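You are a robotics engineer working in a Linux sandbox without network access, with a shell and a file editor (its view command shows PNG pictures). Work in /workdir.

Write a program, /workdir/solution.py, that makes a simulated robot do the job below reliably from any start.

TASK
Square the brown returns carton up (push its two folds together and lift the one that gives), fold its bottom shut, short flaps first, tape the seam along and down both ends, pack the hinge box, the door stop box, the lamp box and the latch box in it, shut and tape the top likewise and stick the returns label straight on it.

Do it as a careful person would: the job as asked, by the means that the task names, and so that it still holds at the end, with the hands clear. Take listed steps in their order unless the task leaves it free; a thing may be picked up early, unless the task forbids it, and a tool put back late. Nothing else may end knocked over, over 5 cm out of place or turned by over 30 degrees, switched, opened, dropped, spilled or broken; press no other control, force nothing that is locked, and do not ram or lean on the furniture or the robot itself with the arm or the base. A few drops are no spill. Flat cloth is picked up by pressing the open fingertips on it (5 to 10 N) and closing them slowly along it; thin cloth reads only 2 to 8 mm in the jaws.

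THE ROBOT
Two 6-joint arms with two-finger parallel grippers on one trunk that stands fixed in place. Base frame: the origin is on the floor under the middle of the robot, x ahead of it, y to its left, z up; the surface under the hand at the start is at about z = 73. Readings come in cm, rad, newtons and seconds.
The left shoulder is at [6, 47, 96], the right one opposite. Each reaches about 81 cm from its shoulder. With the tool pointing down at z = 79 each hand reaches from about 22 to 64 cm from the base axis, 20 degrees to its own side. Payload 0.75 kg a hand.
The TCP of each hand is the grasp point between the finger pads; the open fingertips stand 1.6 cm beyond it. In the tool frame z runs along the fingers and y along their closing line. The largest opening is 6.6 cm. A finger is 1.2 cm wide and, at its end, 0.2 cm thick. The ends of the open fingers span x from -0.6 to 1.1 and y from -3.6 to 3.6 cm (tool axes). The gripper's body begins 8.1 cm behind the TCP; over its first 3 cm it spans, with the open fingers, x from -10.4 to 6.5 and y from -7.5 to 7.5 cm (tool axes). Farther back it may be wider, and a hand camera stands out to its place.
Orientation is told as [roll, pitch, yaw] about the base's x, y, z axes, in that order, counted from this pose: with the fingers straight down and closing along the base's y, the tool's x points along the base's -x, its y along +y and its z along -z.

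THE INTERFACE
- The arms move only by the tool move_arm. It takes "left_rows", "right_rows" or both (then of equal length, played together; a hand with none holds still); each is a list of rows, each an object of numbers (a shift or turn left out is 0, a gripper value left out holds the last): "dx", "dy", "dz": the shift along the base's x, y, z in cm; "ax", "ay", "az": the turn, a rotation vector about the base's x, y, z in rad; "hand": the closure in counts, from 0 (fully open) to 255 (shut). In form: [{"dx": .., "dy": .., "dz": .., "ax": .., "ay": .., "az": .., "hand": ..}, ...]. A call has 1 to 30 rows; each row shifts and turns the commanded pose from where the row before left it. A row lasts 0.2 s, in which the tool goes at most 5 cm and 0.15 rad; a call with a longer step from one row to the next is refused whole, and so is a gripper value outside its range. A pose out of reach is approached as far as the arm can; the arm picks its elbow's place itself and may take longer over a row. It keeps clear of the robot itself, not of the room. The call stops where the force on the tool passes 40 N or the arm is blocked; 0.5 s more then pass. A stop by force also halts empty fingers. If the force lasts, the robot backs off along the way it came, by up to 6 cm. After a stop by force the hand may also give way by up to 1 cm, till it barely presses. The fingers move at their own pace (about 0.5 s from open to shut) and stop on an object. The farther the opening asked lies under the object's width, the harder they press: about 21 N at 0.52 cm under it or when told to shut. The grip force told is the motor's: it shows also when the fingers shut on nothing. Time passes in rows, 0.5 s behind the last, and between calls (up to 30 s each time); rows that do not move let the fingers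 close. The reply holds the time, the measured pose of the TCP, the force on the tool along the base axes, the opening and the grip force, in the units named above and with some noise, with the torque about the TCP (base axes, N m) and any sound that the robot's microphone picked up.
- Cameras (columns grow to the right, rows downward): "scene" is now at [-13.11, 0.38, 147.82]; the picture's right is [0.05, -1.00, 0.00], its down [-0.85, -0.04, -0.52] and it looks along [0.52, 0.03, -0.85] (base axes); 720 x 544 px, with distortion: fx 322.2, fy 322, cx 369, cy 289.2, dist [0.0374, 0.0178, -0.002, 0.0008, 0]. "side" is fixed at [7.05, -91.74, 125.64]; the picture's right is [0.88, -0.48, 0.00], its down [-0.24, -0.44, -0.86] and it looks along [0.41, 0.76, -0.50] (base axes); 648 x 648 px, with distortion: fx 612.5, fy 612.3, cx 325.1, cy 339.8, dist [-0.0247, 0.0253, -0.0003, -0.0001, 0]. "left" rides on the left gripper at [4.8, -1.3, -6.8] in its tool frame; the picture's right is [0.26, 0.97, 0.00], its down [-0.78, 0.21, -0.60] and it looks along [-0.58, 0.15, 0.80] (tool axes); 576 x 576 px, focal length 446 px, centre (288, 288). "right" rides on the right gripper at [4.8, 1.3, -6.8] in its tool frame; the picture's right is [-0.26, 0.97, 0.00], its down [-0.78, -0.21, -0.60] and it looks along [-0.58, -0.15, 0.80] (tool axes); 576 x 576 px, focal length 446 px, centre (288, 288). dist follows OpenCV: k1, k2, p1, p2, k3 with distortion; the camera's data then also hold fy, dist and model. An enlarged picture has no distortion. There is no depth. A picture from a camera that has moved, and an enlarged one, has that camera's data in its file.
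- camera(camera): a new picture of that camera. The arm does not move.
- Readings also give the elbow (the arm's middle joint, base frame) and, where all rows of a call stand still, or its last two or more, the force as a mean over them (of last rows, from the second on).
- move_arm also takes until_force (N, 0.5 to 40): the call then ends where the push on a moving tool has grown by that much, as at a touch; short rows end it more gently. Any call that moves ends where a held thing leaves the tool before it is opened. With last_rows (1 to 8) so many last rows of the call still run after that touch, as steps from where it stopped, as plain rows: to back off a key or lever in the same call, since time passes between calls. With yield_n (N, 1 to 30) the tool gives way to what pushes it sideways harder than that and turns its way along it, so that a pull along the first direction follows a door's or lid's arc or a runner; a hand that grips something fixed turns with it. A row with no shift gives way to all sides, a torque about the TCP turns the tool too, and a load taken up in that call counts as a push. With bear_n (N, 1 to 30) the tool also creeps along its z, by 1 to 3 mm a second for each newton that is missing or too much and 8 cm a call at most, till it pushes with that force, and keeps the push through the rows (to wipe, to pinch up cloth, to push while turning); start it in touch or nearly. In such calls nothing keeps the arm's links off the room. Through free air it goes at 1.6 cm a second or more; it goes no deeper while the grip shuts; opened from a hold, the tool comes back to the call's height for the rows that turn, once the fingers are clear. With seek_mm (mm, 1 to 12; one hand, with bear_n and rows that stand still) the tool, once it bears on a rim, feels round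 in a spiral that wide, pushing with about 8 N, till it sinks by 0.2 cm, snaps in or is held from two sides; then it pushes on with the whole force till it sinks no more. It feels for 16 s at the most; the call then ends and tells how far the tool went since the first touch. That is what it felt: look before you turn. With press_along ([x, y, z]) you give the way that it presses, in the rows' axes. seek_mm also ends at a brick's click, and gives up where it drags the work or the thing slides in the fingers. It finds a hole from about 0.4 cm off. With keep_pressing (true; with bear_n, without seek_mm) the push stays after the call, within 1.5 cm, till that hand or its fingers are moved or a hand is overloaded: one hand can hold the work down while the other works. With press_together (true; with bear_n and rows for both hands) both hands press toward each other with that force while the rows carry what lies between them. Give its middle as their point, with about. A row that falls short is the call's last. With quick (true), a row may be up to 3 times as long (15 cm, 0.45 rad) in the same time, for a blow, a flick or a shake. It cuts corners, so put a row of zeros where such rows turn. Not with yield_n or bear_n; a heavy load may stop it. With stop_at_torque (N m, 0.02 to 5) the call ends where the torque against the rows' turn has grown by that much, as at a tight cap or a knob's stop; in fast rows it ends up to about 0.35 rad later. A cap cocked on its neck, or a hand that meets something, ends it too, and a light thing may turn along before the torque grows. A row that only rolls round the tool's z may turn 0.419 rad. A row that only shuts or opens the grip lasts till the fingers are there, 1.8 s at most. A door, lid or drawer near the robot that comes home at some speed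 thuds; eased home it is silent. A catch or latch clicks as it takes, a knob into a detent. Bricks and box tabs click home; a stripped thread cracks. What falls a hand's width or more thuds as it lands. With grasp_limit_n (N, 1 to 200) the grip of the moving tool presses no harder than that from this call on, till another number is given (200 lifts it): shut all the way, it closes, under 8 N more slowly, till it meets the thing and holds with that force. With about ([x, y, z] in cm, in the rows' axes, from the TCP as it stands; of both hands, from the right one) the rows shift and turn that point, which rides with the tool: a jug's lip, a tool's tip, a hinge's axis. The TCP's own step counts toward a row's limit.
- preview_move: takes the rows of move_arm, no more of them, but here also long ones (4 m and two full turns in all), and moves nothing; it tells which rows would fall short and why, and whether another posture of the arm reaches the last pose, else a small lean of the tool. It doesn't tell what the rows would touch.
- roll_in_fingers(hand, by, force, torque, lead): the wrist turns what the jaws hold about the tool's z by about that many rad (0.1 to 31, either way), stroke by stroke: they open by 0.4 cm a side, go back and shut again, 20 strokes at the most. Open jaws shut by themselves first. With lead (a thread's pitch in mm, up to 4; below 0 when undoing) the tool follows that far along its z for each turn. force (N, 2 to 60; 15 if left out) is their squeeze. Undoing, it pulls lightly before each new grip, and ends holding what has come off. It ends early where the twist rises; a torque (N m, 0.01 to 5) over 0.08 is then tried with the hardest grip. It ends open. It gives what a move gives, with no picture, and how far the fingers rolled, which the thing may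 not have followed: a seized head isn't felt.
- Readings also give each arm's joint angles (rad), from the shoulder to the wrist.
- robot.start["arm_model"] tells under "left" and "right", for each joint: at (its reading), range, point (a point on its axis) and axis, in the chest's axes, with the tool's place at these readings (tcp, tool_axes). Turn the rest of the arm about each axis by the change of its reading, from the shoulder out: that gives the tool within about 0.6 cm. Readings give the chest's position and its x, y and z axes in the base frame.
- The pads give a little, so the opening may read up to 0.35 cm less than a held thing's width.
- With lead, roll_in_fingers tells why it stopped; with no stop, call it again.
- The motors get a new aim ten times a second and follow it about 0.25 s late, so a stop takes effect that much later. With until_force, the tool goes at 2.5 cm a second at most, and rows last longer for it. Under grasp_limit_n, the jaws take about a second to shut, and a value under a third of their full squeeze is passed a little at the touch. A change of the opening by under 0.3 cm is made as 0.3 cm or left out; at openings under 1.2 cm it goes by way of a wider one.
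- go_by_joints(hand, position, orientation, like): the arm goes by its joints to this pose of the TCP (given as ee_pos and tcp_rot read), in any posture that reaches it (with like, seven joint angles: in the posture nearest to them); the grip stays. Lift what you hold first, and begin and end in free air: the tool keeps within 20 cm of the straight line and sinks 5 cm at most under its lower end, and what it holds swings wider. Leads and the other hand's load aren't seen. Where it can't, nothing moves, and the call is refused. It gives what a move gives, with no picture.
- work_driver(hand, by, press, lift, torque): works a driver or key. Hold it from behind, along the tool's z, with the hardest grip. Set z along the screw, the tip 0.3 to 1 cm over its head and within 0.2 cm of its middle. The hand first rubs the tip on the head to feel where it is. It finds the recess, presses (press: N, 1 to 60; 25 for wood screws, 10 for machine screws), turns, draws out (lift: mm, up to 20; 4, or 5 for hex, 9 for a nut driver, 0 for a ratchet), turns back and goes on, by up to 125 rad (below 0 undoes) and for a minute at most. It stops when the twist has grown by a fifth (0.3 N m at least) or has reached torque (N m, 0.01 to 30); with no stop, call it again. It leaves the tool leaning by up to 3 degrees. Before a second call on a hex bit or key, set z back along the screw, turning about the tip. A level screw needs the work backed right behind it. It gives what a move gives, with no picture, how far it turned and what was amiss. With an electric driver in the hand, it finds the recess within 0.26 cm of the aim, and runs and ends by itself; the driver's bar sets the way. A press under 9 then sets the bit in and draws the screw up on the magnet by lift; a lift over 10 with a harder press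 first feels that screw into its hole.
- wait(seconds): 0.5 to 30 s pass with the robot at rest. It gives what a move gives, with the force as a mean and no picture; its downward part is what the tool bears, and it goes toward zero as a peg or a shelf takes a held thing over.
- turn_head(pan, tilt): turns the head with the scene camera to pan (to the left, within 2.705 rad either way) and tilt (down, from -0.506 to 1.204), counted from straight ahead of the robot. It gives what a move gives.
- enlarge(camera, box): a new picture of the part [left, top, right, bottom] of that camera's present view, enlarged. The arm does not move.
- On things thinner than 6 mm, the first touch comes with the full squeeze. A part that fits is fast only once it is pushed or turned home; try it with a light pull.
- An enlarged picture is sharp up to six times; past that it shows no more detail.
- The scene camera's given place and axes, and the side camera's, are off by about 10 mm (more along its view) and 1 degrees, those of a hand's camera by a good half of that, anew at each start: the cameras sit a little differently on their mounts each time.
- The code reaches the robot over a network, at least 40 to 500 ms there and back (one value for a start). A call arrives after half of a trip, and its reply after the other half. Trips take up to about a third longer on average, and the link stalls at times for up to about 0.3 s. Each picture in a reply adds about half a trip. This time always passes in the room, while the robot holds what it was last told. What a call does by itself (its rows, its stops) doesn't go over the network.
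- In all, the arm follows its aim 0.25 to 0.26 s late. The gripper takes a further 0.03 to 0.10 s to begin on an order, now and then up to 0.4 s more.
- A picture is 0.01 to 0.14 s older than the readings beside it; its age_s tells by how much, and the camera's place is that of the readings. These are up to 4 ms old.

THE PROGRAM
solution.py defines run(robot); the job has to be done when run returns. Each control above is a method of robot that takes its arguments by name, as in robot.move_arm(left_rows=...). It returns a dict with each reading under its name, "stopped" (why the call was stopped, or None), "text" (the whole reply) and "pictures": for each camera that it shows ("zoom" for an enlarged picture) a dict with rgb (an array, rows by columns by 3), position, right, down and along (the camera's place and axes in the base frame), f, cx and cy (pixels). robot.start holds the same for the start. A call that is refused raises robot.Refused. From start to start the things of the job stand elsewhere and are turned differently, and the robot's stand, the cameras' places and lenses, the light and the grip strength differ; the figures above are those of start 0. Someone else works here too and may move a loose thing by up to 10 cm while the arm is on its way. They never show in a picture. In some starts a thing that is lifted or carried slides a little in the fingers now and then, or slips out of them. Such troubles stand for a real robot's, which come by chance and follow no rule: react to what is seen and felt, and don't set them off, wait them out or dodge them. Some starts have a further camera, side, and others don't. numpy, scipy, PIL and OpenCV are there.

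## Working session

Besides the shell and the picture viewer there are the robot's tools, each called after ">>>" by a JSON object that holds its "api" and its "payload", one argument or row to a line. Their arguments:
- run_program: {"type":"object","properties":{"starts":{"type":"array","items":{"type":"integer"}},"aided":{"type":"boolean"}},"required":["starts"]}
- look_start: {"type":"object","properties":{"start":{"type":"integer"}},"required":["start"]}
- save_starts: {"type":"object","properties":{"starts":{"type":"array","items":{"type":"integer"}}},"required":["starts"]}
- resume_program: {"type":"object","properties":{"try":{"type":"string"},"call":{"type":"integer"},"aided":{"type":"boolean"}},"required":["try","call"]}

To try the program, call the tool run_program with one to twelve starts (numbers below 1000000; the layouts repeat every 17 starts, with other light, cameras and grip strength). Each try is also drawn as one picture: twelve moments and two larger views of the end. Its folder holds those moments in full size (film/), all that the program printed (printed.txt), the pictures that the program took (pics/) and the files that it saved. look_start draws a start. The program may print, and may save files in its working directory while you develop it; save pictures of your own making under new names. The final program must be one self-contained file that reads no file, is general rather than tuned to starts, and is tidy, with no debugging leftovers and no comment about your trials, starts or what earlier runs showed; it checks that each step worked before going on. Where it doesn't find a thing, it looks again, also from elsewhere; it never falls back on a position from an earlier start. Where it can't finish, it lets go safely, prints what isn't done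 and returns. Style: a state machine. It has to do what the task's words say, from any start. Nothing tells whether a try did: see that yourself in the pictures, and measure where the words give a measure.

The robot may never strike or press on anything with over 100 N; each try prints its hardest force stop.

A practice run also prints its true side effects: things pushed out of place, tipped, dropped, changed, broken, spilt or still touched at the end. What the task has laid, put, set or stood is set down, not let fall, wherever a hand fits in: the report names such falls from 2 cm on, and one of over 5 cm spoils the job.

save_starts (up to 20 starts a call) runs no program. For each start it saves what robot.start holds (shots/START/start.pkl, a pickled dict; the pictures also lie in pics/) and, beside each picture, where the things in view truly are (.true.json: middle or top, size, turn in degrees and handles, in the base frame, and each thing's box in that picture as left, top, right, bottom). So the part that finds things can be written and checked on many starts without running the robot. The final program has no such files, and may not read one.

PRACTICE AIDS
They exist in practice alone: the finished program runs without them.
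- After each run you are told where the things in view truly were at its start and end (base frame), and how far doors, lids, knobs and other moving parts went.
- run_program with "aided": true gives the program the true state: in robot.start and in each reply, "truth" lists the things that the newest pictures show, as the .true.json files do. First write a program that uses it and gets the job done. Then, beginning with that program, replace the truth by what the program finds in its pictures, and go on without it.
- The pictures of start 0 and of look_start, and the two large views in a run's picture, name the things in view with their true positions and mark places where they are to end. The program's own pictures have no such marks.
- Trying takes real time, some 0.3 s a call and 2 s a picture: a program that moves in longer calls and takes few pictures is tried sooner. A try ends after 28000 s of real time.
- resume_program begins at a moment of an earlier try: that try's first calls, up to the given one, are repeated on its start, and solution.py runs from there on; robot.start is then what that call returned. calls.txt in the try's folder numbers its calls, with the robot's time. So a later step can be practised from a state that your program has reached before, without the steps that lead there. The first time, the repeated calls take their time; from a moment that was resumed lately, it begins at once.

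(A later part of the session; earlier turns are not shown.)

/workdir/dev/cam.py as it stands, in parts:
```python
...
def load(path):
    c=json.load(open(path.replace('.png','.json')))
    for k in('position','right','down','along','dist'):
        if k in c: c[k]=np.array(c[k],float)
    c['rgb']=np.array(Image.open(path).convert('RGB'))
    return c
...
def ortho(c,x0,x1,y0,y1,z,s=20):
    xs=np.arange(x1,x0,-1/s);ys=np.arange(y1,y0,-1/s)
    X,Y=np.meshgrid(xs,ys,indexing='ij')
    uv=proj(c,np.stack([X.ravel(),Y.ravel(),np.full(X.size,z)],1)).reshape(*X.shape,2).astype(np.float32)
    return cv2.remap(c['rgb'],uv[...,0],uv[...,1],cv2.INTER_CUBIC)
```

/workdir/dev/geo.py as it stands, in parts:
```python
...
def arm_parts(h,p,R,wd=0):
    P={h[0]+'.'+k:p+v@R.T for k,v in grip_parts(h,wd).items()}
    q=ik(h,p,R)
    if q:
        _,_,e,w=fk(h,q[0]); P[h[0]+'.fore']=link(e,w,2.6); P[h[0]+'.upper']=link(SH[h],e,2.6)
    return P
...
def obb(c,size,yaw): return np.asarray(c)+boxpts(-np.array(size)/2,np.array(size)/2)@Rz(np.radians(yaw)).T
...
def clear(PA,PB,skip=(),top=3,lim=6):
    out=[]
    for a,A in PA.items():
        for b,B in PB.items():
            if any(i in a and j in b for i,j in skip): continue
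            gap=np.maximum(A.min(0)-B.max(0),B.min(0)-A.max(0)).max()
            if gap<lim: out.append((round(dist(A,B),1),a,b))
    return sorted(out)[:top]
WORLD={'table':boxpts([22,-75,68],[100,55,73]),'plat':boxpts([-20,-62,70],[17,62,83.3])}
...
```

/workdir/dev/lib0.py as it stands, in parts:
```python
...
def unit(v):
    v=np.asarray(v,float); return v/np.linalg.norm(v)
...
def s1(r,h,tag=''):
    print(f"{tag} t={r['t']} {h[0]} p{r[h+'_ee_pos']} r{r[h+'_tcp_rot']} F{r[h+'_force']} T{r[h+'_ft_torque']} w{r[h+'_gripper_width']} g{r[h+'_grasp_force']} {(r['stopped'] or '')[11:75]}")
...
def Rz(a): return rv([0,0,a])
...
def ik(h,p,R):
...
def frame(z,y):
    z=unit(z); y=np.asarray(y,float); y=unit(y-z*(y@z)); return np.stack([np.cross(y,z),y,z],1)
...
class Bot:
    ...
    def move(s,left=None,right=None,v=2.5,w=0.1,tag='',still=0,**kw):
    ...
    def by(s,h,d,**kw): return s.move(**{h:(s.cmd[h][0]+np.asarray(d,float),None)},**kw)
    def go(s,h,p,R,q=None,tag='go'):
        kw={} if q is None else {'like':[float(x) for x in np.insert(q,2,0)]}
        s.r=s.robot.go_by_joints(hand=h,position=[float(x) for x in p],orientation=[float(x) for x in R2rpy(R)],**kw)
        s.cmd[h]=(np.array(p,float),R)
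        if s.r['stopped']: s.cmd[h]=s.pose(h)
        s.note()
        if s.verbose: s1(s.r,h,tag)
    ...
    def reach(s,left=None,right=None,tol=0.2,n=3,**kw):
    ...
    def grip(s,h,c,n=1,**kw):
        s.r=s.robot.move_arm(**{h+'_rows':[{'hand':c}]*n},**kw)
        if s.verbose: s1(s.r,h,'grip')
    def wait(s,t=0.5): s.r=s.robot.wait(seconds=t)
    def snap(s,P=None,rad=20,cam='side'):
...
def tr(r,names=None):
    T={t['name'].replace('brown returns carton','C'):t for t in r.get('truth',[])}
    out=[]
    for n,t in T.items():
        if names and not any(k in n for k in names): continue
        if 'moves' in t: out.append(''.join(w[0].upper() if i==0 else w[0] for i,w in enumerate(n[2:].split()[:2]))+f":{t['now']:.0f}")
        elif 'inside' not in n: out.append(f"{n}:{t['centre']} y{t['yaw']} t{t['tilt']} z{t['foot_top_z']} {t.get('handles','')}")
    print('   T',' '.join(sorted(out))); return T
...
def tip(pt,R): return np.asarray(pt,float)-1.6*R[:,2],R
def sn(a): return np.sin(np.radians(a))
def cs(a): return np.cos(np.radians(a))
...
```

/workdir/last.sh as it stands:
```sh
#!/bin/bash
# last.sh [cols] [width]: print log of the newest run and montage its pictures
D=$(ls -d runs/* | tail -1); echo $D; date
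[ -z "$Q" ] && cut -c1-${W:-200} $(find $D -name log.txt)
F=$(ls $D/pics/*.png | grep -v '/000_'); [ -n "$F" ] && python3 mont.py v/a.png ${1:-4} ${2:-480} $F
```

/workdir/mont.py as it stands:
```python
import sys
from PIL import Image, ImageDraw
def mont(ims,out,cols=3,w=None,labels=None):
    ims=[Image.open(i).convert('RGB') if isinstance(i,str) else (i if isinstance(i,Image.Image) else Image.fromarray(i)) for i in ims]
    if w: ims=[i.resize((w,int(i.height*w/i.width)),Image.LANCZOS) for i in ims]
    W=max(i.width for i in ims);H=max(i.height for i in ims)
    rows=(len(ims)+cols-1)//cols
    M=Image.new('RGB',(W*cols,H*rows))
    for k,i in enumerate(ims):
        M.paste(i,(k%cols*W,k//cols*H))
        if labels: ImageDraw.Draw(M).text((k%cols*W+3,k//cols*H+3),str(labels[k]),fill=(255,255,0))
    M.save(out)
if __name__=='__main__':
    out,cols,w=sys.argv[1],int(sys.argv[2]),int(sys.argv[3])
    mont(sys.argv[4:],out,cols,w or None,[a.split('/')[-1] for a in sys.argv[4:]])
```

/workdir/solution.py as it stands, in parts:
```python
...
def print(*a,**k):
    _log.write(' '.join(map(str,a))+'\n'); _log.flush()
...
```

View /workdir/start0/pics/000_scene.png

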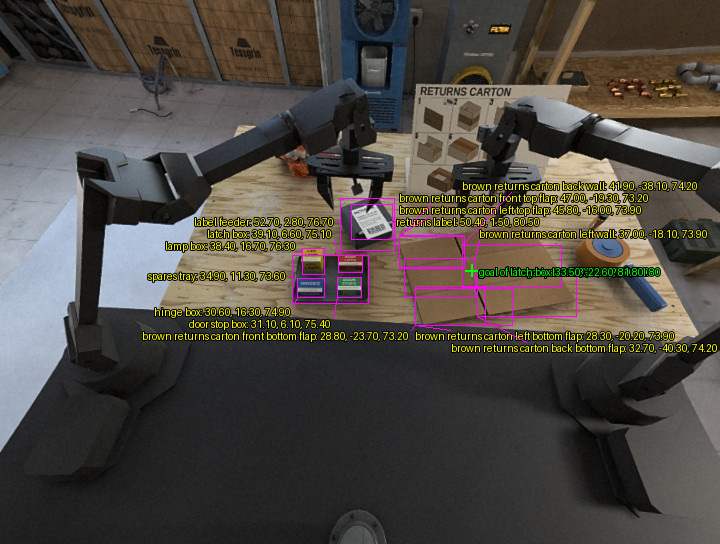

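View /workdir/start0/pics/000_side.png

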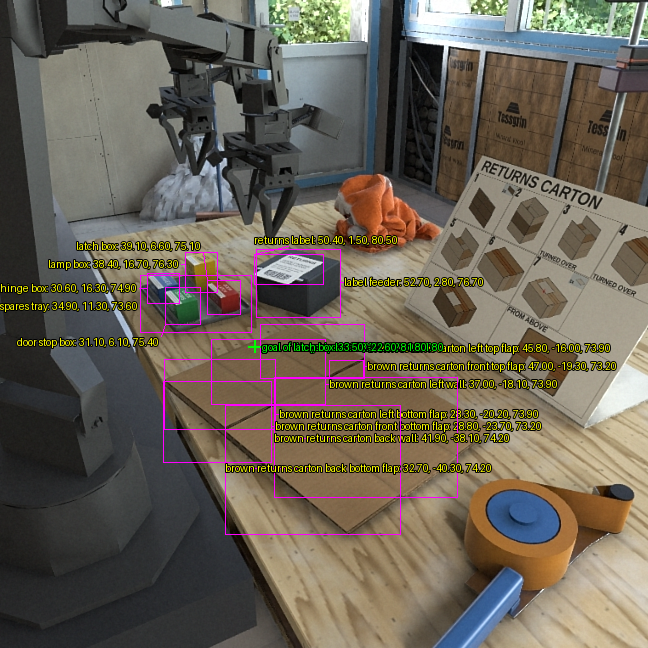

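```bash
cd /workdir && cat runs/010_start0/calls.txt | cut -c1-150; tail -25 runs/010_start0/solution.py; cut -c1-220 runs/010_start0/log.txt; python3 -c "
import json
for t in json.load(open('shots/0/pics/'+[f for f in __import__('os').listdir('shots/0/pics') if 'scene.true' in f][0])): print(t)
" | cut -c1-700
```

```text
1 2.1 s go_by_joints
2 4.0 s go_by_joints
3 5.6 s move_arm
4 6.4 s move_arm
5 7.2 s move_arm
6 8.0 s move_arm
7 9.8 s move_arm
8 9.9 s enlarge
9 11.1 s move_arm
10 12.3 s move_arm
11 13.5 s move_arm
12 14.8 s move_arm
13 16.0 s move_arm
14 17.3 s move_arm
15 17.4 s enlarge
16 19.2 s move_arm
17 21.8 s move_arm
18 24.4 s move_arm
19 24.5 s enlarge
20 26.8 s move_arm
21 29.4 s wait
22 29.4 s enlarge
def gun_tool(c,G,al,tcp=(4.5,0,-0.7)):
    a=np.radians(al); u,v,w=G.T
    return np.asarray(c)+G@(np.array(tcp)-ROLLER),frame(np.cos(a)*u-np.sin(a)*w,v)
def tip(pt,R): return np.asarray(pt,float)-1.6*R[:,2],R
def sn(a): return np.sin(np.radians(a))
def cs(a): return np.cos(np.radians(a))
def run(robot):
    b=Bot(robot)
    e=Rz(np.radians(-76))@X; n=np.cross(Z,e); C=np.array([37.9,-21.5,73.])
    L=C-12*e; A=C+12*e
    RL=frame(sn(22)*e-cs(22)*Z,-n); RR=frame(-sn(15)*e-cs(15)*Z,n)
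    b.go('left',*tip(L-2*e+12*Z,RL)); b.go('right',*tip(A+19*e+12*Z,RR))
    b.reach(left=tip(L-1.2*e+2*Z,RL),right=tip(A+19*e+2*Z,RR))
    b.move(left=(b.cmd['left'][0]-2.8*Z,None),right=(b.cmd['right'][0]-1.8*Z,None),v=0.5)
    tr(b.snap(C+8*e,30),['wall'])
    for i in range(6):
        b.by('right',-0.7*e,v=0.25); tr(b.r,['C']); s1(b.r,'left')
    b.snap(A+17*e,8)
    p0=b.cmd['right'][0]
    for a0,a1 in((0,10),(10,30),(30,50)):
        way=[(p0-16.6*(1-cs(a))*e-0.2*e+16.6*sn(a)*Z,None) for a in np.linspace(a0,a1,6)[1:]]
        b.move(right=way,v=0.6); tr(b.r,['C'])
    tr(b.snap(C+8*e,30),['wall'])
    b.by('right',8*e,v=1); tr(b.r,['C']);b.wait(2); tr(b.r,['C'])
    tr(b.snap(C+8*e,30),['wall'])
go t=2.1 l p[34.54, -6.93, 85.61] r[-0.003, 0.368, 1.81] F[1.1, -1.8, 1.1] T[0.12, -0.05, -0.1] w6.6 g0.0 
go t=4.0 r p[45.37, -51.99, 86.27] r[-0.009, 0.263, -1.321] F[1.4, -0.1, 2.7] T[-0.01, 0.04, 0.15] w6.6 g0.1 
 reach2 [-0.07 -0.08 -0.09] t=8.0 l p[34.49, -8.19, 76.39] r[0.007, 0.353, 1.817] F[-5.3, 9.9, 2.2] T[-0.05, 0.02, 0.0] w6.6 g0.1 
 reach2 [ 0.   -0.03  0.14] t=8.0 r p[45.5, -52.01, 76.69] r[-0.03, 0.277, -1.333] F[-4.6, 0.2, -0.5] T[0.03, -0.13, 0.06] w6.6 g0.1 
 t=9.8 l p[34.62, -8.32, 74.78] r[0.004, 0.356, 1.813] F[-8.9, 19.2, 14.7] T[0.11, 0.49, -0.43] w6.6 g0.0 
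 t=9.8 r p[45.78, -51.99, 75.46] r[-0.023, 0.271, -1.339] F[-4.2, 0.3, 1.7] T[-0.01, 0.09, 0.02] w6.6 g0.1 
   T Bw:178 Lw:2 Rw:2
 t=11.1 r p[46.1, -51.4, 75.43] r[-0.012, 0.265, -1.328] F[2.6, -1.3, 1.1] T[-0.01, 0.04, 0.17] w6.6 g0.0 
   T Bt:0 Bw:178 C:[37.9, -21.5, 73.2] y-76.0 t0 z[73.0, 73.3]  Lb:0 Lt:0 Lw:2 Rb:-0 Rt:-0 Rw:2
 t=11.1 l p[34.63, -8.34, 74.78] r[0.004, 0.356, 1.813] F[-8.7, 18.5, 15.6] T[0.11, 0.48, -0.4] w6.6 g0.1 
 t=12.3 r p[45.71, -50.84, 75.12] r[-0.019, 0.269, -1.332] F[3.8, -2.0, -2.1] T[-0.01, 0.01, 0.16] w6.6 g0.2 
   T Bt:0 Bw:178 C:[37.8, -21.5, 73.2] y-76.0 t0 z[73.0, 73.3]  Lb:0 Lt:0 Lw:2 Rb:-0 Rt:-0 Rw:2
 t=12.3 l p[34.64, -8.36, 74.78] r[0.005, 0.356, 1.813] F[-8.6, 17.2, 14.4] T[0.1, 0.45, -0.4] w6.6 g0.0 
 t=13.5 r p[45.5, -50.66, 74.91] r[-0.023, 0.267, -1.342] F[6.6, -4.3, -3.8] T[0.03, 0.05, 0.12] w6.6 g0.0 
   T Bt:0 Bw:178 C:[37.6, -21.4, 73.2] y-76.0 t0 z[73.0, 73.4]  Lb:0 Lt:0 Lw:2 Rb:-0 Rt:-0 Rw:2
 t=13.5 l p[34.64, -8.37, 74.77] r[0.005, 0.356, 1.815] F[-9.7, 18.3, 14.6] T[-0.03, 0.47, -0.31] w6.6 g0.1 
 t=14.8 r p[45.32, -50.66, 74.87] r[-0.021, 0.264, -1.347] F[6.7, -7.7, -4.4] T[-0.02, 0.06, 0.18] w6.6 g0.0 
   T Bt:0 Bw:178 C:[37.5, -21.4, 73.2] y-76.0 t0 z[73.0, 73.4]  Lb:0 Lt:0 Lw:2 Rb:-0 Rt:-0 Rw:2
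 t=14.8 l p[34.64, -8.37, 74.77] r[0.005, 0.356, 1.815] F[-6.6, 16.3, 15.2] T[-0.03, 0.46, -0.31] w6.6 g0.1 
 t=16.0 r p[45.28, -50.67, 75.01] r[-0.012, 0.253, -1.355] F[8.6, -10.1, -3.2] T[-0.03, 0.02, 0.29] w6.6 g0.1 
   T Bt:0 Bw:178 C:[37.5, -21.4, 73.2] y-76.0 t0 z[73.0, 73.3]  Lb:0 Lt:0 Lw:2 Rb:-0 Rt:-0 Rw:2
 t=16.0 l p[34.65, -8.36, 74.77] r[0.005, 0.356, 1.815] F[-7.4, 17.6, 15.5] T[-0.07, 0.43, -0.39] w6.6 g0.1 
 t=17.3 r p[45.26, -50.65, 75.19] r[-0.005, 0.246, -1.356] F[8.3, -13.3, -2.8] T[-0.01, 0.07, 0.41] w6.6 g0.0 
   T Bt:0 Bw:178 C:[37.5, -21.4, 73.2] y-76.0 t0 z[73.0, 73.3]  Lb:0 Lt:0 Lw:2 Rb:-0 Rt:-0 Rw:2
 t=17.3 l p[34.65, -8.36, 74.77] r[0.005, 0.356, 1.815] F[-7.6, 17.2, 16.2] T[-0.11, 0.48, -0.32] w6.6 g0.0 
 t=19.2 r p[45.16, -50.33, 78.12] r[-0.003, 0.243, -1.359] F[7.7, -13.2, -2.9] T[-0.1, -0.24, 0.24] w6.6 g0.0 
   T Bt:0 Bw:168 C:[37.4, -21.4, 73.2] y-76.0 t0 z[73.0, 73.3]  Lb:0 Lt:0 Lw:12 Rb:-0 Rt:-0 Rw:12
 t=21.8 r p[44.83, -48.27, 83.51] r[-0.009, 0.244, -1.365] F[4.6, -11.5, 1.0] T[-0.09, -0.03, 0.22] w6.6 g0.1 
   T Bt:0 Bw:148 C:[37.5, -21.4, 73.2] y-76.0 t0 z[73.0, 73.4]  Ft:0 Lb:0 Lt:0 Lw:32 Rb:-0 Rt:-0 Rw:32
 t=24.4 r p[44.09, -44.02, 88.31] r[-0.01, 0.246, -1.36] F[1.5, -8.7, 4.8] T[-0.09, -0.2, 0.1] w6.56 g0.0 
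   T Bt:0 Bw:126 C:[37.6, -21.5, 73.2] y-76.0 t0 z[73.0, 73.4]  Ft:0 Lb:0 Lt:0 Lw:54 Rb:-0 Rt:-0 Rw:54
   T Bw:126 Lw:54 Rw:54
 t=26.8 r p[45.37, -49.33, 87.95] r[-0.024, 0.272, -1.337] F[-7.3, 1.4, -0.1] T[0.03, -0.03, -0.12] w6.6 g0.0 
   T Bw:171 C:[37.6, -21.5, 73.2] y-76.0 t0 z[73.0, 73.3]  Fb:0 Ft:0 Lb:-0 Lt:-0 Lw:9 Rb:-0 Rt:-0 Rw:9
   T Bw:171 C:[37.6, -21.5, 73.2] y-76.0 t0 z[73.0, 73.3]  Fb:0 Ft:0 Lb:-0 Lt:-0 Lw:9 Rb:-0 Rt:-0 Rw:9
   T Bw:171 Lw:9 Rw:9
time_s
things
```

```bash
cd /workdir && python3 -c "
import json,glob
d=json.load(open(glob.glob('shots/0/pics/*side.true.json')[0]))
for t in d['things']: print({k:v for k,v in t.items() if k!='box'})
" | cut -c1-420; ls v | head -80; ls pics | head
```

```text
{'name': 'brown returns carton', 'centre': [37.9, -21.5, 73.2], 'size': [24.0, 10.1, 0.4], 'yaw': -76.0, 'tilt': 0, 'foot_top_z': [73.0, 73.3]}
{'name': 'hinge box', 'centre': [30.6, 16.3, 74.9], 'size': [6.4, 4.0, 3.0], 'yaw': -87.0, 'tilt': 0, 'foot_top_z': [73.4, 76.4]}
{'name': 'brown returns carton inside', 'top': [33.5, -22.6, 81.8], 'size': [22.8, 15.8], 'yaw': -76.0}
{'name': 'door stop box', 'centre': [31.1, 6.1, 75.4], 'size': [6.0, 4.0, 4.0], 'yaw': -87.0, 'tilt': 0, 'foot_top_z': [73.4, 77.4]}
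{'name': 'lamp box', 'centre': [38.4, 16.7, 76.3], 'size': [5.0, 4.4, 5.8], 'yaw': -87.0, 'tilt': 0, 'foot_top_z': [73.4, 79.2]}
{'name': 'latch box', 'centre': [39.1, 6.6, 75.1], 'size': [6.6, 3.6, 3.4], 'yaw': -87.0, 'tilt': 0, 'foot_top_z': [73.4, 76.8]}
{'name': 'returns label', 'centre': [50.4, 1.5, 80.5], 'size': [7.6, 11.4, 0.0], 'yaw': -61.0, 'tilt': 0, 'foot_top_z': [80.4, 80.6]}
{'name': 'brown returns carton left wall', 'centre': [37.0, -18.1, 73.9], 'moves': 'turns', 'axis': [-0.97, -0.23, 0.0], 'pivot': [39.0, -26.4, 74.0], 'now': 2.0, 'shut_open': [90.0, 0.0]}
{'name': 'brown returns carton left bottom flap', 'centre': [28.3, -20.2, 73.9], 'handles': [[25.6, -23.7, 74.0]], 'moves': 'turns', 'axis': [0.23, -0.97, 0.03], 'pivot': [32.5, -19.2, 73.9], 'now': 0.0, 'shut_open': [90.0, 0.0]}
{'name': 'brown returns carton front bottom flap', 'centre': [28.8, -23.7, 73.2], 'handles': [[24.5, -20.8, 73.2]], 'moves': 'turns', 'axis': [-0.23, 0.97, 0.0], 'pivot': [33.0, -22.7, 73.2], 'now': 0.0, 'shut_open': [90.0, 0.0]}
{'name': 'brown returns carton left top flap', 'centre': [45.8, -16.0, 73.9], 'handles': [[49.2, -15.2, 73.9]], 'moves': 'turns', 'axis': [-0.23, 0.97, -0.03], 'pivot': [41.6, -17.0, 73.9], 'now': 0.0, 'shut_open': [90.0, 0.0]}
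{'name': 'brown returns carton front top flap', 'centre': [47.0, -19.3, 73.2], 'handles': [[50.4, -18.5, 73.2]], 'moves': 'turns', 'axis': [0.23, -0.97, 0.0], 'pivot': [42.8, -20.4, 73.2], 'now': 0.0, 'shut_open': [90.0, 0.0]}
{'name': 'spares tray', 'centre': [34.9, 11.3, 73.6], 'size': [20.0, 15.0, 1.2], 'yaw': -87.0, 'tilt': 0, 'foot_top_z': [73.0, 74.2]}
{'name': 'label feeder', 'centre': [52.7, 2.8, 76.7], 'size': [12.0, 11.8, 7.5], 'yaw': -61.0, 'tilt': 0, 'foot_top_z': [73.0, 80.5]}
{'name': 'brown returns carton back wall', 'centre': [41.9, -38.1, 74.2], 'moves': 'turns', 'axis': [-0.97, -0.23, 0.0], 'pivot': [44.7, -49.7, 74.0], 'now': 178.0, 'shut_open': [90.0, 0.0]}
{'name': 'brown returns carton back bottom flap', 'centre': [32.7, -40.3, 74.2], 'handles': [[30.3, -44.9, 74.2]], 'moves': 'turns', 'axis': [0.23, -0.97, 0.0], 'pivot': [36.9, -39.2, 74.2], 'now': 0.0, 'shut_open': [90.0, 0.0]}
a.png
b.png
```

```bash
cd /workdir && cat > dev/e1.py <<'EOF'
def run(robot):
    b=Bot(robot); b.verbose=False
    e=Rz(np.radians(-76))@X; n=np.cross(Z,e); C=np.array([37.5,-21.4,73.])
    A=C+12*e
    p0=b.cmd['right'][0]
    P=lambda a:p0+16.4*(cs(a)-cs(52))*e+15.5*(sn(a)-sn(52))*Z
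    for a0,a1 in((52,70),(70,80),(80,88),(88,94)):
        b.move(right=[(P(a),None) for a in np.linspace(a0,a1,4)[1:]],v=0.7); s1(b.r,'right'); tr(b.r,['C'])
    tr(b.snap(C+9*Z,24),['wall']); b.wait(5); tr(b.r,['wall'])
    for a0,a1 in((94,70),(70,50),(50,35),(35,20)):
        b.move(right=[(P(a),None) for a in np.linspace(a0,a1,4)[1:]],v=0.7); s1(b.r,'right'); tr(b.r,['wall'])
    b.by('right',5*e+8*Z); b.by('left',-3*e+15*Z); b.wait(3)
    T=tr(b.snap(C+9*Z,24),['C'])
    f=T['C back bottom flap']; H=np.array(f['pivot']); print(f)
    R=frame(sn(55)*n-cs(55)*Z,e); 
    b.grip('right',255)
    b.by('right',10*Z)
    b.go('right',*tip(H-12*n+8*Z,R)); b.reach(right=tip(H-11*n-1.5*Z,R)); b.reach(right=tip(H-6.5*n-1.5*Z,R))
    tr(b.snap(C+9*Z,24),['C'])
    Q=lambda a:tip(H-6.5*cs(a)*n+6.5*sn(a)*Z-1.0*(cs(a)*Z+sn(a)*n),R)
    for top in(45,90,130):
        b.move(right=[Q(a) for a in np.arange(0,top+1,15)],v=1.5); s1(b.r,'right'); tr(b.snap(C+9*Z,24),['C'])
        b.move(right=[Q(a) for a in np.arange(top,-1,-15)],v=1.5); b.wait(1); tr(b.r,['C'])
    tr(b.snap(C+9*Z,24),['C'])
EOF
cat dev/lib0.py dev/e1.py > solution.py
```

```text
(no output)
```

>>> {"api": "resume_program", "payload": {
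  "try": "010_start0",
  "call": 19,
  "aided": true
}}

```text
start 0: the program crashed; ended at 57 s after 18 calls; force stops 0; side effects: none; picture: runs/013_start0/film.png
truly, at the start (base frame, cm): brown returns carton middle [37.9, -21.5, 73.2], turned -76.0 degrees; hinge box middle [30.6, 16.3, 74.9], turned -87.0 degrees; brown returns carton inside top [33.5, -22.6, 81.8], turned -76.0 degrees; door stop box middle [31.1, 6.1, 75.4], turned -87.0 degrees; lamp box middle [38.4, 16.7, 76.3], turned -87.0 degrees; latch box middle [39.1, 6.6, 75.1], turned -87.0 degrees; returns label middle [50.4, 1.5, 80.5], turned -61.0 degrees; brown returns carton left wall middle [37.0, -18.1, 73.9], turned to 2.0 degrees (shut 90.0, open 0.0); brown returns carton left bottom flap middle [28.3, -20.2, 73.9], turned to 0.0 degrees (shut 90.0, open 0.0); brown returns carton front bottom flap middle [28.8, -23.7, 73.2], turned to 0.0 degrees (shut 90.0, open 0.0); brown returns carton left top flap middle [45.8, -16.0, 73.9], turned to 0.0 degrees (shut 90.0, open 0.0); brown returns carton front top flap middle [47.0, -19.3, 73.2], turned to 0.0 degrees (shut 90.0, open 0.0); spares tray middle [34.9, 11.3, 73.6], turned -87.0 degrees; label feeder middle [52.7, 2.8, 76.7], turned -61.0 degrees; brown returns carton back wall middle [41.9, -38.1, 74.2], turned to 178.0 degrees (shut 90.0, open 0.0); brown returns carton back bottom flap middle [32.7, -40.3, 74.2], turned to 0.0 degrees (shut 90.0, open 0.0)
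truly, at the end (base frame, cm): brown returns carton middle [39.7, -21.6, 73.2], turned -72.0 degrees; hinge box middle [30.6, 16.3, 74.9], turned -87.0 degrees; brown returns carton inside top [35.5, -22.9, 81.8], turned -72.0 degrees; door stop box middle [31.1, 6.1, 75.4], turned -87.0 degrees; lamp box middle [38.4, 16.7, 76.3], turned -87.0 degrees; latch box middle [39.1, 6.6, 75.1], turned -87.0 degrees; returns label middle [50.4, 1.5, 80.5], turned -61.0 degrees; brown returns carton left wall middle [38.2, -16.9, 78.0], turned to 31.5 degrees (shut 90.0, open 0.0); brown returns carton left bottom flap middle [29.6, -19.7, 78.0], turned to -0.0 degrees (shut 90.0, open 0.0); brown returns carton left top flap middle [46.8, -14.2, 78.0], turned to -0.0 degrees (shut 90.0, open 0.0); spares tray middle [34.9, 11.3, 73.6], turned -87.0 degrees; brown returns carton back wall middle [44.1, -35.4, 82.4], turned to 148.5 degrees (shut 90.0, open 0.0); brown returns carton back bottom flap middle [35.2, -38.2, 82.3], turned to 1.6 degrees (shut 90.0, open 0.0); brown returns carton right wall middle [45.6, -40.0, 77.7], turned to 31.5 degrees (shut 90.0, open 0.0); label feeder middle [52.7, 2.8, 76.7], turned -61.0 degrees; brown returns carton front bottom flap middle [30.8, -24.4, 73.3], turned to 1.2 degrees (shut 90.0, open 0.0)
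truly, parts that move: brown returns carton left wall turns from 90 (shut) to 0 (open) degrees: 2 at the start, 2 to 128.4 on the way, 31.5 at the end; brown returns carton left bottom flap turns from 90 (shut) to 0 (open) degrees: 0 at the start, 0 to 0 on the way, -0 at the end; brown returns carton front bottom flap turns from 90 (shut) to 0 (open) degrees: 0 at the start, 0 to 1.2 on the way, 1.2 at the end; brown returns carton left top flap turns from 90 (shut) to 0 (open) degrees: 0 at the start, 0 to 0 on the way, -0 at the end; brown returns carton front top flap turns from 90 (shut) to 0 (open) degrees: 0 at the start, 0 to 0.8 on the way, 0.8 at the end; brown returns carton back wall turns from 90 (shut) to 0 (open) degrees: 178 at the start, 51.6 to 178 on the way, 148.5 at the end; brown returns carton back bottom flap turns from 90 (shut) to 0 (open) degrees: 0 at the start, 0 to 6.1 on the way, 1.6 at the end; brown returns carton right wall turns from 90 (shut) to 0 (open) degrees: 53.8 at the start, 25.4 to 128.4 on the way, 31.5 at the end
Traceback (most recent call last):
  File "solution.py", line 172, in run
    b.go('right',*tip(H-12*n+8*Z,R)); b.reach(right=tip(H-11*n-1.5*Z,R)); b.reach(right=tip(H-6.5*n-1.5*Z,R))
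    ~~~~^^^^^^^^^^^^^^^^^^^^^^^^^^^^
  File "solution.py", line 103, in go
    s.r=s.robot.go_by_joints(hand=h,position=[float(x) for x in p],orientation=[float(x) for x in R2rpy(R)],**kw)
        ~~~~~~~~~~~~~~~~~~~~^^^^^^^^^^^^^^^^^^^^^^^^^^^^^^^^^^^^^^^^^^^^^^^^^^^^^^^^^^^^^^^^^^^^^^^^^^^^^^^^^^^^^
Refused: it found no way there; nothing moved
```

```bash
cd /workdir && ./last.sh 4 400
```

```text
runs/013_start0
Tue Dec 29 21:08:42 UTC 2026
 t=27.0 r p[43.16, -39.1, 90.89] r[-0.005, 0.251, -1.351] F[0.0, -7.1, 11.8] T[-0.06, 0.12, 0.2] w6.5 g0.1 
   T Bt:0 Bw:107 C:[37.7, -21.5, 73.3] y-75.0 t0 z[73.0, 73.5]  Ft:0 Lb:0 Lt:0 Lw:73 Rb:-0 Rt:-0 Rw:73
 t=28.8 r p[42.73, -37.16, 91.4] r[-0.007, 0.243, -1.353] F[5.2, -10.6, 6.3] T[0.05, 0.06, 0.39] w6.52 g0.0 
   T Bt:0 Bw:100 C:[37.7, -21.6, 73.3] y-75.0 t1 z[73.0, 73.6]  Ft:0 Lb:0 Lt:0 Lw:80 Rb:-0 Rt:-0 Rw:80
 t=30.7 r p[41.85, -33.88, 91.68] r[-0.008, 0.248, -1.342] F[0.7, -5.4, 2.8] T[-0.09, -0.02, 0.13] w6.6 g0.0 
   T Bb:0 Bt:0 Bw:66 C:[39.3, -27.9, 74.4] y-76.0 t0 z[74.1, 74.6]  Lb:0 Lt:0 Lw:114 Rb:-0 Rt:-0 Rw:114
 t=31.9 r p[41.52, -32.38, 91.45] r[-0.012, 0.248, -1.351] F[-0.5, -5.0, 2.0] T[-0.13, -0.02, 0.03] w6.6 g0.1 
   T Bb:0 Bt:0 Bw:53 C:[44.2, -28.7, 75.9] y-67.0 t11 z[74.6, 77.1]  Lb:-0 Lt:0 Lw:127 Rb:-0 Rt:-0 Rw:127
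   T Bw:52 Lw:128 Rw:128
   T Bw:52 Lw:128 Rw:128
 t=40.7 r p[42.98, -36.56, 92.18] r[0.028, 0.277, -1.312] F[-3.7, 0.8, 19.7] T[-0.02, 0.38, 0.11] w6.6 g0.0 
   T Bw:86 Lw:94 Rw:94
 t=43.1 r p[44.04, -42.43, 88.2] r[-0.007, 0.26, -1.337] F[1.3, -0.8, 4.6] T[-0.02, 0.02, -0.1] w6.6 g0.0 
   T Bw:131 Lw:49 Rw:49
 t=44.9 r p[44.57, -44.87, 85.06] r[-0.011, 0.262, -1.328] F[1.1, 0.8, 2.3] T[-0.05, 0.05, -0.05] w6.6 g0.1 
   T Bw:145 Lw:35 Rw:35
 t=46.7 r p[44.9, -46.89, 81.39] r[-0.014, 0.264, -1.332] F[-0.7, 0.0, 2.1] T[-0.07, 0.08, -0.04] w6.6 g0.1 
   T Bw:155 Lw:25 Rw:25
   T Bb:2 Bw:148 C:[39.7, -21.6, 73.2] y-72.0 t0 z[73.0, 73.3]  Lb:-0 Lt:-0 Lw:32 Rb:-1 Rt:0 Rw:32
{'name': 'brown returns carton back bottom flap', 'centre': [35.2, -38.2, 82.3], 'handles': [[33.1, -43.0, 82.2]], 'moves': 'turns', 'axis': [0.31, -0.95, 0.0], 'pivot': [39.3, -36.9, 82.4], 'now': 1.
```

View /workdir/v/a.png

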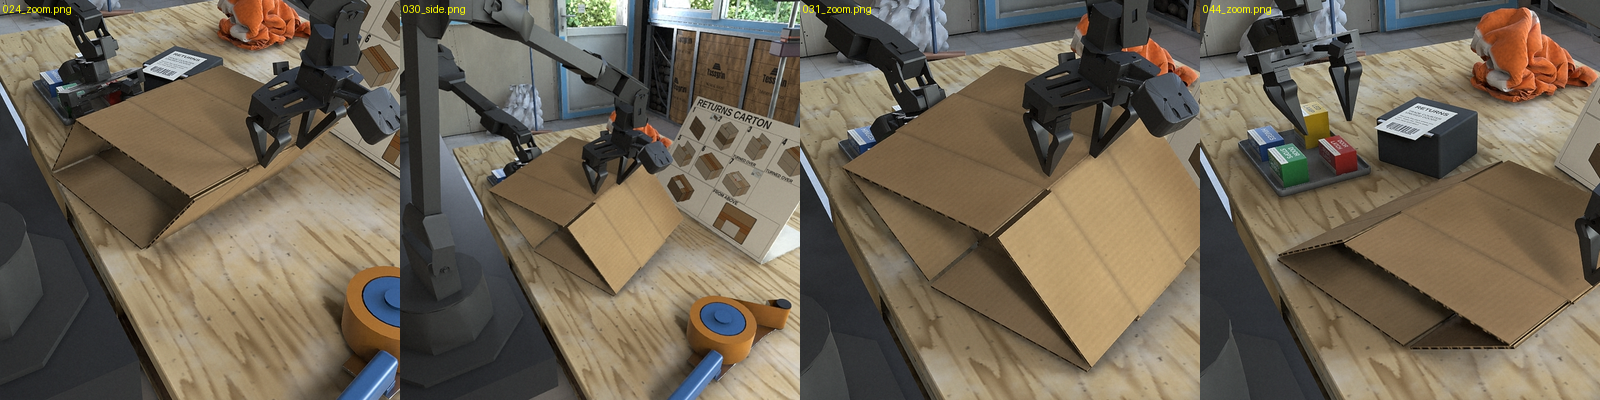

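```bash
cd /workdir && sed -n 18,26p runs/013_start0/calls.txt; cat > dev/e1.py <<'EOF'
def run(robot):
    b=Bot(robot); b.verbose=False
    e=Rz(np.radians(-76))@X; n=np.cross(Z,e); C=np.array([37.5,-21.4,73.])
    p0=b.cmd['right'][0]
    P=lambda a:p0+16.4*(cs(a)-cs(52))*e+15.5*(sn(a)-sn(52))*Z
    def arc(a0,a1,tag):
        b.move(right=[(P(a),None) for a in np.linspace(a0,a1,5)[1:]],v=0.8,still=3); s1(b.r,'right',tag); tr(b.r,['wall'])
    b.snap(C+9*Z,24)
    arc(52,66,'up')
    for hold in(0,0,30,90):
        for i in range(hold//30): b.wait(30); s1(b.r,'right','held')
        arc(66,50,'dn'); arc(50,30,'dn'); arc(30,12,'dn')
        b.by('right',3*e); b.wait(1); tr(b.r,['wall']); b.wait(10); tr(b.r,['wall']); b.by('right',-3*e)
        arc(12,30,'up'); arc(30,50,'up'); arc(50,66,'up')
EOF
cat dev/lib0.py dev/e1.py > solution.py
```

```text
18 24.4 s move_arm
19 24.5 s enlarge
20 27.0 s move_arm
21 28.8 s move_arm
22 30.7 s move_arm
23 31.9 s move_arm
24 32.0 s camera
25 32.1 s enlarge
26 37.7 s wait
```

>>> {"api": "resume_program", "payload": {
  "try": "010_start0",
  "call": 19,
  "aided": true
}}

```text
start 0: the program ran to its end; ended at 274 s after 47 calls; force stops 0; side effects: returns carton left is still touched; returns carton right is still touched; picture: runs/014_start0/film.png
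truly, at the start (base frame, cm): brown returns carton middle [37.9, -21.5, 73.2], turned -76.0 degrees; hinge box middle [30.6, 16.3, 74.9], turned -87.0 degrees; brown returns carton inside top [33.5, -22.6, 81.8], turned -76.0 degrees; door stop box middle [31.1, 6.1, 75.4], turned -87.0 degrees; lamp box middle [38.4, 16.7, 76.3], turned -87.0 degrees; latch box middle [39.1, 6.6, 75.1], turned -87.0 degrees; returns label middle [50.4, 1.5, 80.5], turned -61.0 degrees; brown returns carton left wall middle [37.0, -18.1, 73.9], turned to 2.0 degrees (shut 90.0, open 0.0); brown returns carton left bottom flap middle [28.3, -20.2, 73.9], turned to 0.0 degrees (shut 90.0, open 0.0); brown returns carton front bottom flap middle [28.8, -23.7, 73.2], turned to 0.0 degrees (shut 90.0, open 0.0); brown returns carton left top flap middle [45.8, -16.0, 73.9], turned to 0.0 degrees (shut 90.0, open 0.0); brown returns carton front top flap middle [47.0, -19.3, 73.2], turned to 0.0 degrees (shut 90.0, open 0.0); spares tray middle [34.9, 11.3, 73.6], turned -87.0 degrees; label feeder middle [52.7, 2.8, 76.7], turned -61.0 degrees; brown returns carton back wall middle [41.9, -38.1, 74.2], turned to 178.0 degrees (shut 90.0, open 0.0); brown returns carton back bottom flap middle [32.7, -40.3, 74.2], turned to 0.0 degrees (shut 90.0, open 0.0)
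truly, at the end (base frame, cm): brown returns carton middle [37.8, -21.9, 74.0], turned -75.0 degrees; hinge box middle [30.6, 16.3, 74.9], turned -87.0 degrees; door stop box middle [31.1, 6.1, 75.4], turned -87.0 degrees; lamp box middle [38.4, 16.7, 76.3], turned -87.0 degrees; latch box middle [39.1, 6.6, 75.1], turned -87.0 degrees; returns label middle [50.4, 1.5, 80.5], turned -61.0 degrees; brown returns carton right wall middle [41.5, -35.8, 83.0], turned to 70.9 degrees (shut 90.0, open 0.0); brown returns carton left wall middle [35.3, -12.3, 81.8], turned to 70.9 degrees (shut 90.0, open 0.0); brown returns carton right top flap middle [50.2, -33.5, 83.0], turned to -0.0 degrees (shut 90.0, open 0.0); brown returns carton left top flap middle [44.0, -10.0, 81.8], turned to 0.0 degrees (shut 90.0, open 0.0); brown returns carton right bottom flap middle [32.8, -38.1, 83.0], turned to -0.0 degrees (shut 90.0, open 0.0); brown returns carton left bottom flap middle [26.6, -14.6, 81.7], turned to 0.0 degrees (shut 90.0, open 0.0); brown returns carton back wall middle [39.0, -26.3, 90.7], turned to 109.1 degrees (shut 90.0, open 0.0); brown returns carton back top flap middle [48.1, -23.9, 90.7], turned to 0.0 degrees (shut 90.0, open 0.0); brown returns carton front top flap middle [46.9, -19.5, 74.0], turned to 0.3 degrees (shut 90.0, open 0.0); brown returns carton back bottom flap middle [29.9, -28.7, 90.7], turned to 0.0 degrees (shut 90.0, open 0.0)
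truly, parts that move: brown returns carton left wall turns from 90 (shut) to 0 (open) degrees: 2 at the start, 2 to 74.6 on the way, 70.9 at the end; brown returns carton left bottom flap turns from 90 (shut) to 0 (open) degrees: 0 at the start, 0 to 0 on the way, 0 at the end; brown returns carton front bottom flap turns from 90 (shut) to 0 (open) degrees: 0 at the start, 0 to 0 on the way, 0 at the end; brown returns carton left top flap turns from 90 (shut) to 0 (open) degrees: 0 at the start, 0 to 0 on the way, 0 at the end; brown returns carton front top flap turns from 90 (shut) to 0 (open) degrees: 0 at the start, 0 to 0.3 on the way, 0.3 at the end; brown returns carton back wall turns from 90 (shut) to 0 (open) degrees: 178 at the start, 105.4 to 178 on the way, 109.1 at the end; brown returns carton back bottom flap turns from 90 (shut) to 0 (open) degrees: 0 at the start, 0 to 0 on the way, 0 at the end; brown returns carton right wall turns from 90 (shut) to 0 (open) degrees: 53.8 at the start, 15.6 to 74.6 on the way, 70.9 at the end
```

```bash
cd /workdir && W=90 ./last.sh 4 400 | paste - - | sed 's/r\[[^]]*\]//' | cut -c1-130
```

```text
runs/014_start0	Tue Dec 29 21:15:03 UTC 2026
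up t=27.7 r p[43.36, -40.32, 90.45]  F[-1.0, -7.6, 9.8] T[-0.05, 0.	   T Bw:111 Lw:69 Rw:69
dn t=30.5 r p[44.16, -43.49, 88.67]  F[0.1, -6.1, 9.9] T[0.02, 0.35,	   T Bw:124 Lw:56 Rw:56
dn t=33.3 r p[44.96, -47.77, 84.21]  F[0.3, -9.0, 7.5] T[0.02, 0.23	   T Bw:146 Lw:34 Rw:34
dn t=36.1 r p[45.16, -49.95, 79.48]  F[-1.6, -9.4, 4.9] T[-0.17, 0	   T Bw:164 Lw:17 Rw:17
   T Bw:164 Lw:16 Rw:16	   T Bw:164 Lw:16 Rw:16
up t=53.0 r p[44.96, -48.22, 83.62]  F[4.0, -10.1, 2.4] T[-0.02, 0.	   T Bw:148 Lw:32 Rw:32
up t=55.9 r p[44.17, -44.41, 88.02]  F[2.5, -7.5, 6.6] T[-0.03, -0	   T Bw:128 Lw:52 Rw:52
up t=58.7 r p[43.37, -40.21, 90.51]  F[2.4, -7.5, 10.2] T[-0.04, 0.	   T Bw:110 Lw:70 Rw:70
dn t=61.5 r p[44.21, -43.65, 88.6]  F[-0.9, -7.6, 10.7] T[-0.01, 0.	   T Bw:124 Lw:56 Rw:56
dn t=64.3 r p[44.89, -47.74, 84.35]  F[-1.5, -8.8, 7.3] T[-0.04, 0.	   T Bw:145 Lw:35 Rw:35
dn t=67.1 r p[45.19, -50.01, 79.37]  F[-2.3, -10.4, 4.3] T[-0.23, 	   T Bw:164 Lw:16 Rw:16
   T Bw:164 Lw:16 Rw:16	   T Bw:164 Lw:16 Rw:16
up t=84.0 r p[44.9, -48.07, 83.62]  F[5.8, -11.3, 3.0] T[-0.01, 0.	   T Bw:145 Lw:35 Rw:35
up t=87.0 r p[44.03, -43.63, 87.64]  F[6.0, -5.5, 2.1] T[-0.08, 0.1	   T Bw:123 Lw:57 Rw:57
up t=89.8 r p[43.01, -39.46, 89.76]  F[5.6, -2.8, 0.6] T[-0.05, 0.	   T Bw:106 Lw:74 Rw:74
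held t=120.4 r p[42.88, -39.23, 89.83]  F[1.8, -1.8, -0.1] T[-0.02,	dn t=123.2 r p[43.84, -42.98, 88.12] r[-0.01, 0.258, -1.342] F
   T Bw:120 Lw:60 Rw:60	dn t=126.0 r p[44.81, -47.34, 84.09]  F[-2.2, -6.9, 7.3] T[0.05, 0
   T Bw:141 Lw:39 Rw:39	dn t=128.8 r p[45.28, -49.73, 79.56]  F[-0.9, -9.4, 5.4] T[-0.08, 
   T Bw:158 Lw:22 Rw:22	   T Bw:160 Lw:20 Rw:20
   T Bw:160 Lw:20 Rw:20	up t=145.8 r p[44.87, -47.59, 83.59]  F[6.9, -8.6, 2.6] T[0.02, 0.
   T Bw:142 Lw:38 Rw:38	up t=148.6 r p[43.94, -43.01, 87.45]  F[6.4, -2.2, -0.7] T[-0.05, 
   T Bw:120 Lw:60 Rw:60	up t=151.5 r p[43.0, -39.25, 89.67]  F[6.7, -0.8, -1.3] T[-0.03, -0
   T Bw:106 Lw:74 Rw:74	held t=182.1 r p[42.84, -39.11, 89.82]  F[3.1, -1.4, -1.3] T[0.0, -
held t=212.7 r p[42.8, -39.03, 89.89]  F[1.1, -1.8, -0.5] T[0.01, -	held t=243.3 r p[42.79, -39.0, 89.94] r[-0.021, 0.26, -1.337] 
dn t=246.1 r p[43.64, -42.45, 87.91]  F[-2.4, 0.1, 1.2] T[0.0, 0.0	   T Bw:118 Lw:62 Rw:62
dn t=248.9 r p[44.28, -46.09, 83.76]  F[-6.0, 0.1, 0.9] T[0.02, 0.	   T Bw:134 Lw:46 Rw:46
dn t=251.7 r p[44.79, -47.88, 79.13]  F[-4.8, 0.3, 2.2] T[0.09, 0.0	   T Bw:145 Lw:35 Rw:35
   T Bw:156 Lw:24 Rw:24	   T Bw:156 Lw:24 Rw:24
up t=268.6 r p[44.66, -46.57, 83.19]  F[6.2, -4.7, -2.0] T[0.02, -	   T Bw:137 Lw:43 Rw:43
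up t=271.4 r p[43.79, -42.87, 87.34]  F[6.6, -2.0, -1.9] T[0.06, -	   T Bw:122 Lw:58 Rw:58
up t=274.2 r p[42.92, -39.17, 89.64]  F[4.8, -1.2, -1.9] T[0.01, -	   T Bw:109 Lw:71 Rw:71
```

```bash
cd /workdir && cat >> dev/geo.py <<'EOF'
def slab(o,a,b,t=0.17):
    nn=unit(np.cross(a,b)); return np.array([o+i*a+j*b+k*t*nn for i in(0,1) for j in(0,1) for k in(-1,1)])
def carton(C,e,n,th=90,**fl):
    "C = middle of the front wall, e left->right, n bottom->top; flaps Lb,Rb,Fb,Bb,Lt.. in degrees inward"
    C=np.asarray(C,float); m=np.cross(e,n); d=cs(th)*e+sn(th)*m; di=sn(th)*e-cs(th)*m
    W={'F':(C-12*e,24*e,m,5.05),'B':(C-12*e+17*d,24*e,-m,5.05),'L':(C-12*e,17*d,di,4.7),'R':(C+12*e,17*d,-di,4.7)}; P={}
    for k,(o,a,i,hh) in W.items():
        P['c.%sw'%k]=slab(o-hh*n,a,2*hh*n); u=unit(a)
        for s,t in((-1,'b'),(1,'t')):
            an=fl.get(k+t,0); P['c.'+k+t]=slab(o+s*hh*n+0.35*u,a-0.7*u,8.5*(cs(an)*s*n+sn(an)*i))
    return P
def tool(az,tilt,roll):
    "az: heading of the tool's z (deg), tilt from straight down; roll 0: closing level with D405 up, 180: hand camera up, +-90: closing upright"
    h=np.array([cs(az),sn(az),0]); z=sn(tilt)*h-cs(tilt)*Z
    return frame(z,np.cross(Z,h))@Rz(np.radians(roll))
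EOF
cat >> dev/lib0.py <<'EOF'
def tool(az,tilt,roll):
    h=np.array([cs(az),sn(az),0]); z=sn(tilt)*h-cs(tilt)*Z
    return frame(z,np.cross(Z,h))@Rz(np.radians(roll))
EOF
cat > dev/p1.py <<'EOF'
from geo import *
from mont import mont
e=Rz(np.radians(-76))@X; n=np.cross(Z,e); C=np.array([37.7,-21.5,73.17]); H=C-12*e-4.7*n
W=dict(WORLD,tray=obb([34.9,11.3,76],[17,13,6],-87),feed=obb([52.7,2.8,76.7],[12,11.8,7.5],-61))
res=[]
for az in(30,45,60,75):
  for tilt in(40,50,60,70):
    for roll in(0,90,180,270):
      for z in(2.5,5,8):
        R=tool(-76+az,tilt,roll); worst=(9,)
        for a in(0,45,90,112):
            pt=H+6*(-cs(a)*n+sn(a)*e)+z*Z; p=tip(pt,R)[0]
            if not ik('left',p,R): worst=(-1,); break
            c=clear(arm_parts('left',p,R),dict(W,**carton(C,e,n,90,Lb=a)),skip=(('l.f1','c.Lb'),('l.f-1','c.Lb')),top=1)
            worst=min(worst,c[0]+(a,))
        res.append((worst,az,tilt,roll,z))
for r in sorted(res,reverse=True)[:12]: print(r)
EOF
cd dev && PYTHONPATH=.. python3 p1.py
```

```text
Traceback (most recent call last):
  File "/workdir/dev/p1.py", line 1, in <module>
    from geo import *
  File "/workdir/dev/geo.py", line 1, in <module>
    import numpy as np, cv2, itertools
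ModuleNotFoundError: No module named 'cv2'
```

```bash
cd /workdir && echo $PYTHONPATH; cp mont.py dev/ && python3 dev/p1.py
```

```text
((0.0, 'l.f-1', 'c.Lw', 112), 30, 60, 270, 8)
((0.0, 'l.d405', 'plat', 0), 45, 60, 270, 8)
((0.0, 'l.d405', 'plat', 0), 45, 40, 90, 2.5)
((0.0, 'l.d405', 'plat', 0), 30, 70, 90, 8)
((0.0, 'l.d405', 'plat', 0), 30, 70, 90, 5)
((0.0, 'l.d405', 'plat', 0), 30, 60, 90, 8)
((0.0, 'l.d405', 'plat', 0), 30, 60, 90, 5)
((0.0, 'l.d405', 'plat', 0), 30, 60, 90, 2.5)
((0.0, 'l.d405', 'plat', 0), 30, 50, 90, 5)
((0.0, 'l.d405', 'plat', 0), 30, 50, 90, 2.5)
((0.0, 'l.d405', 'plat', 0), 30, 40, 90, 2.5)
((0.0, 'l.d405', 'c.Bb', 112), 45, 40, 90, 8)
```

```bash
cd /workdir && cat > dev/lay.py <<'EOF'
import json,glob,numpy as np,cv2
from cam import *
from mont import mont
def truth(s):
    T={}
    for f in glob.glob(f'/workdir/shots/{s}/pics/*.true.json'):
        for t in json.load(open(f))['things']: T[t['name'].replace('brown returns carton','C')]=t
    return T
if __name__=='__main__':
    ims=[]
    for s in range(17):
        c=load(glob.glob(f'/workdir/shots/{s}/pics/*scene.png')[0]); T=truth(s)
        im=ortho(c,12,82,-90,50,73,3.4).copy()
        px=lambda p:(int((50-p[1])*3.4),int((82-p[0])*3.4))
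        for r,sh in((62,47),(60,-47)): cv2.circle(im,px((6,sh)),int(r*3.4),(0,255,255),1)
        cv2.drawMarker(im,px((38,-15)),(255,0,0),cv2.MARKER_CROSS,8)
        ims.append(im); C=T['C']; a=np.radians(C['yaw']); e=np.array([np.cos(a),np.sin(a)]); L=np.array(C['centre'][:2])-12*e
        print(s,'L',L.round(0),'R',(L+41*e).round(0),'yaw',C['yaw'],'dL %.0f'%np.hypot(*(L-[6,47])),'tray',T['spares tray']['centre'][:2],T['spares tray']['yaw'],'feed',T['label feeder']['centre'][:2],T['label feeder']['yaw'],[ (k,v['centre'],v['yaw']) for k,v in T.items() if 'gun' in k])
    mont(ims,'/workdir/v/a.png',4,476,[str(i) for i in range(17)])
EOF
python3 dev/lay.py
```

```text
0 L [ 35. -10.] R [ 45. -50.] yaw -76.0 dL 64 tray [34.9, 11.3] -87.0 feed [52.7, 2.8] -61.0 []Traceback (most recent call last):
  File "/workdir/dev/lay.py", line 18, in <module>
    print(s,'L',L.round(0),'R',(L+41*e).round(0),'yaw',C['yaw'],'dL %.0f'%np.hypot(*(L-[6,47])),'tray',T['spares tray']['centre'][:2],T['spares tray']['yaw'],'feed',T['label feeder']['centre'][:2],T['label feeder']['yaw'],[ (k,v['centre'],v['yaw']) for k,v in T.items() if 'gun' in k])
                                                                                                                                                                     ~^^^^^^^^^^^^^^^^
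KeyError: 'label feeder'
```

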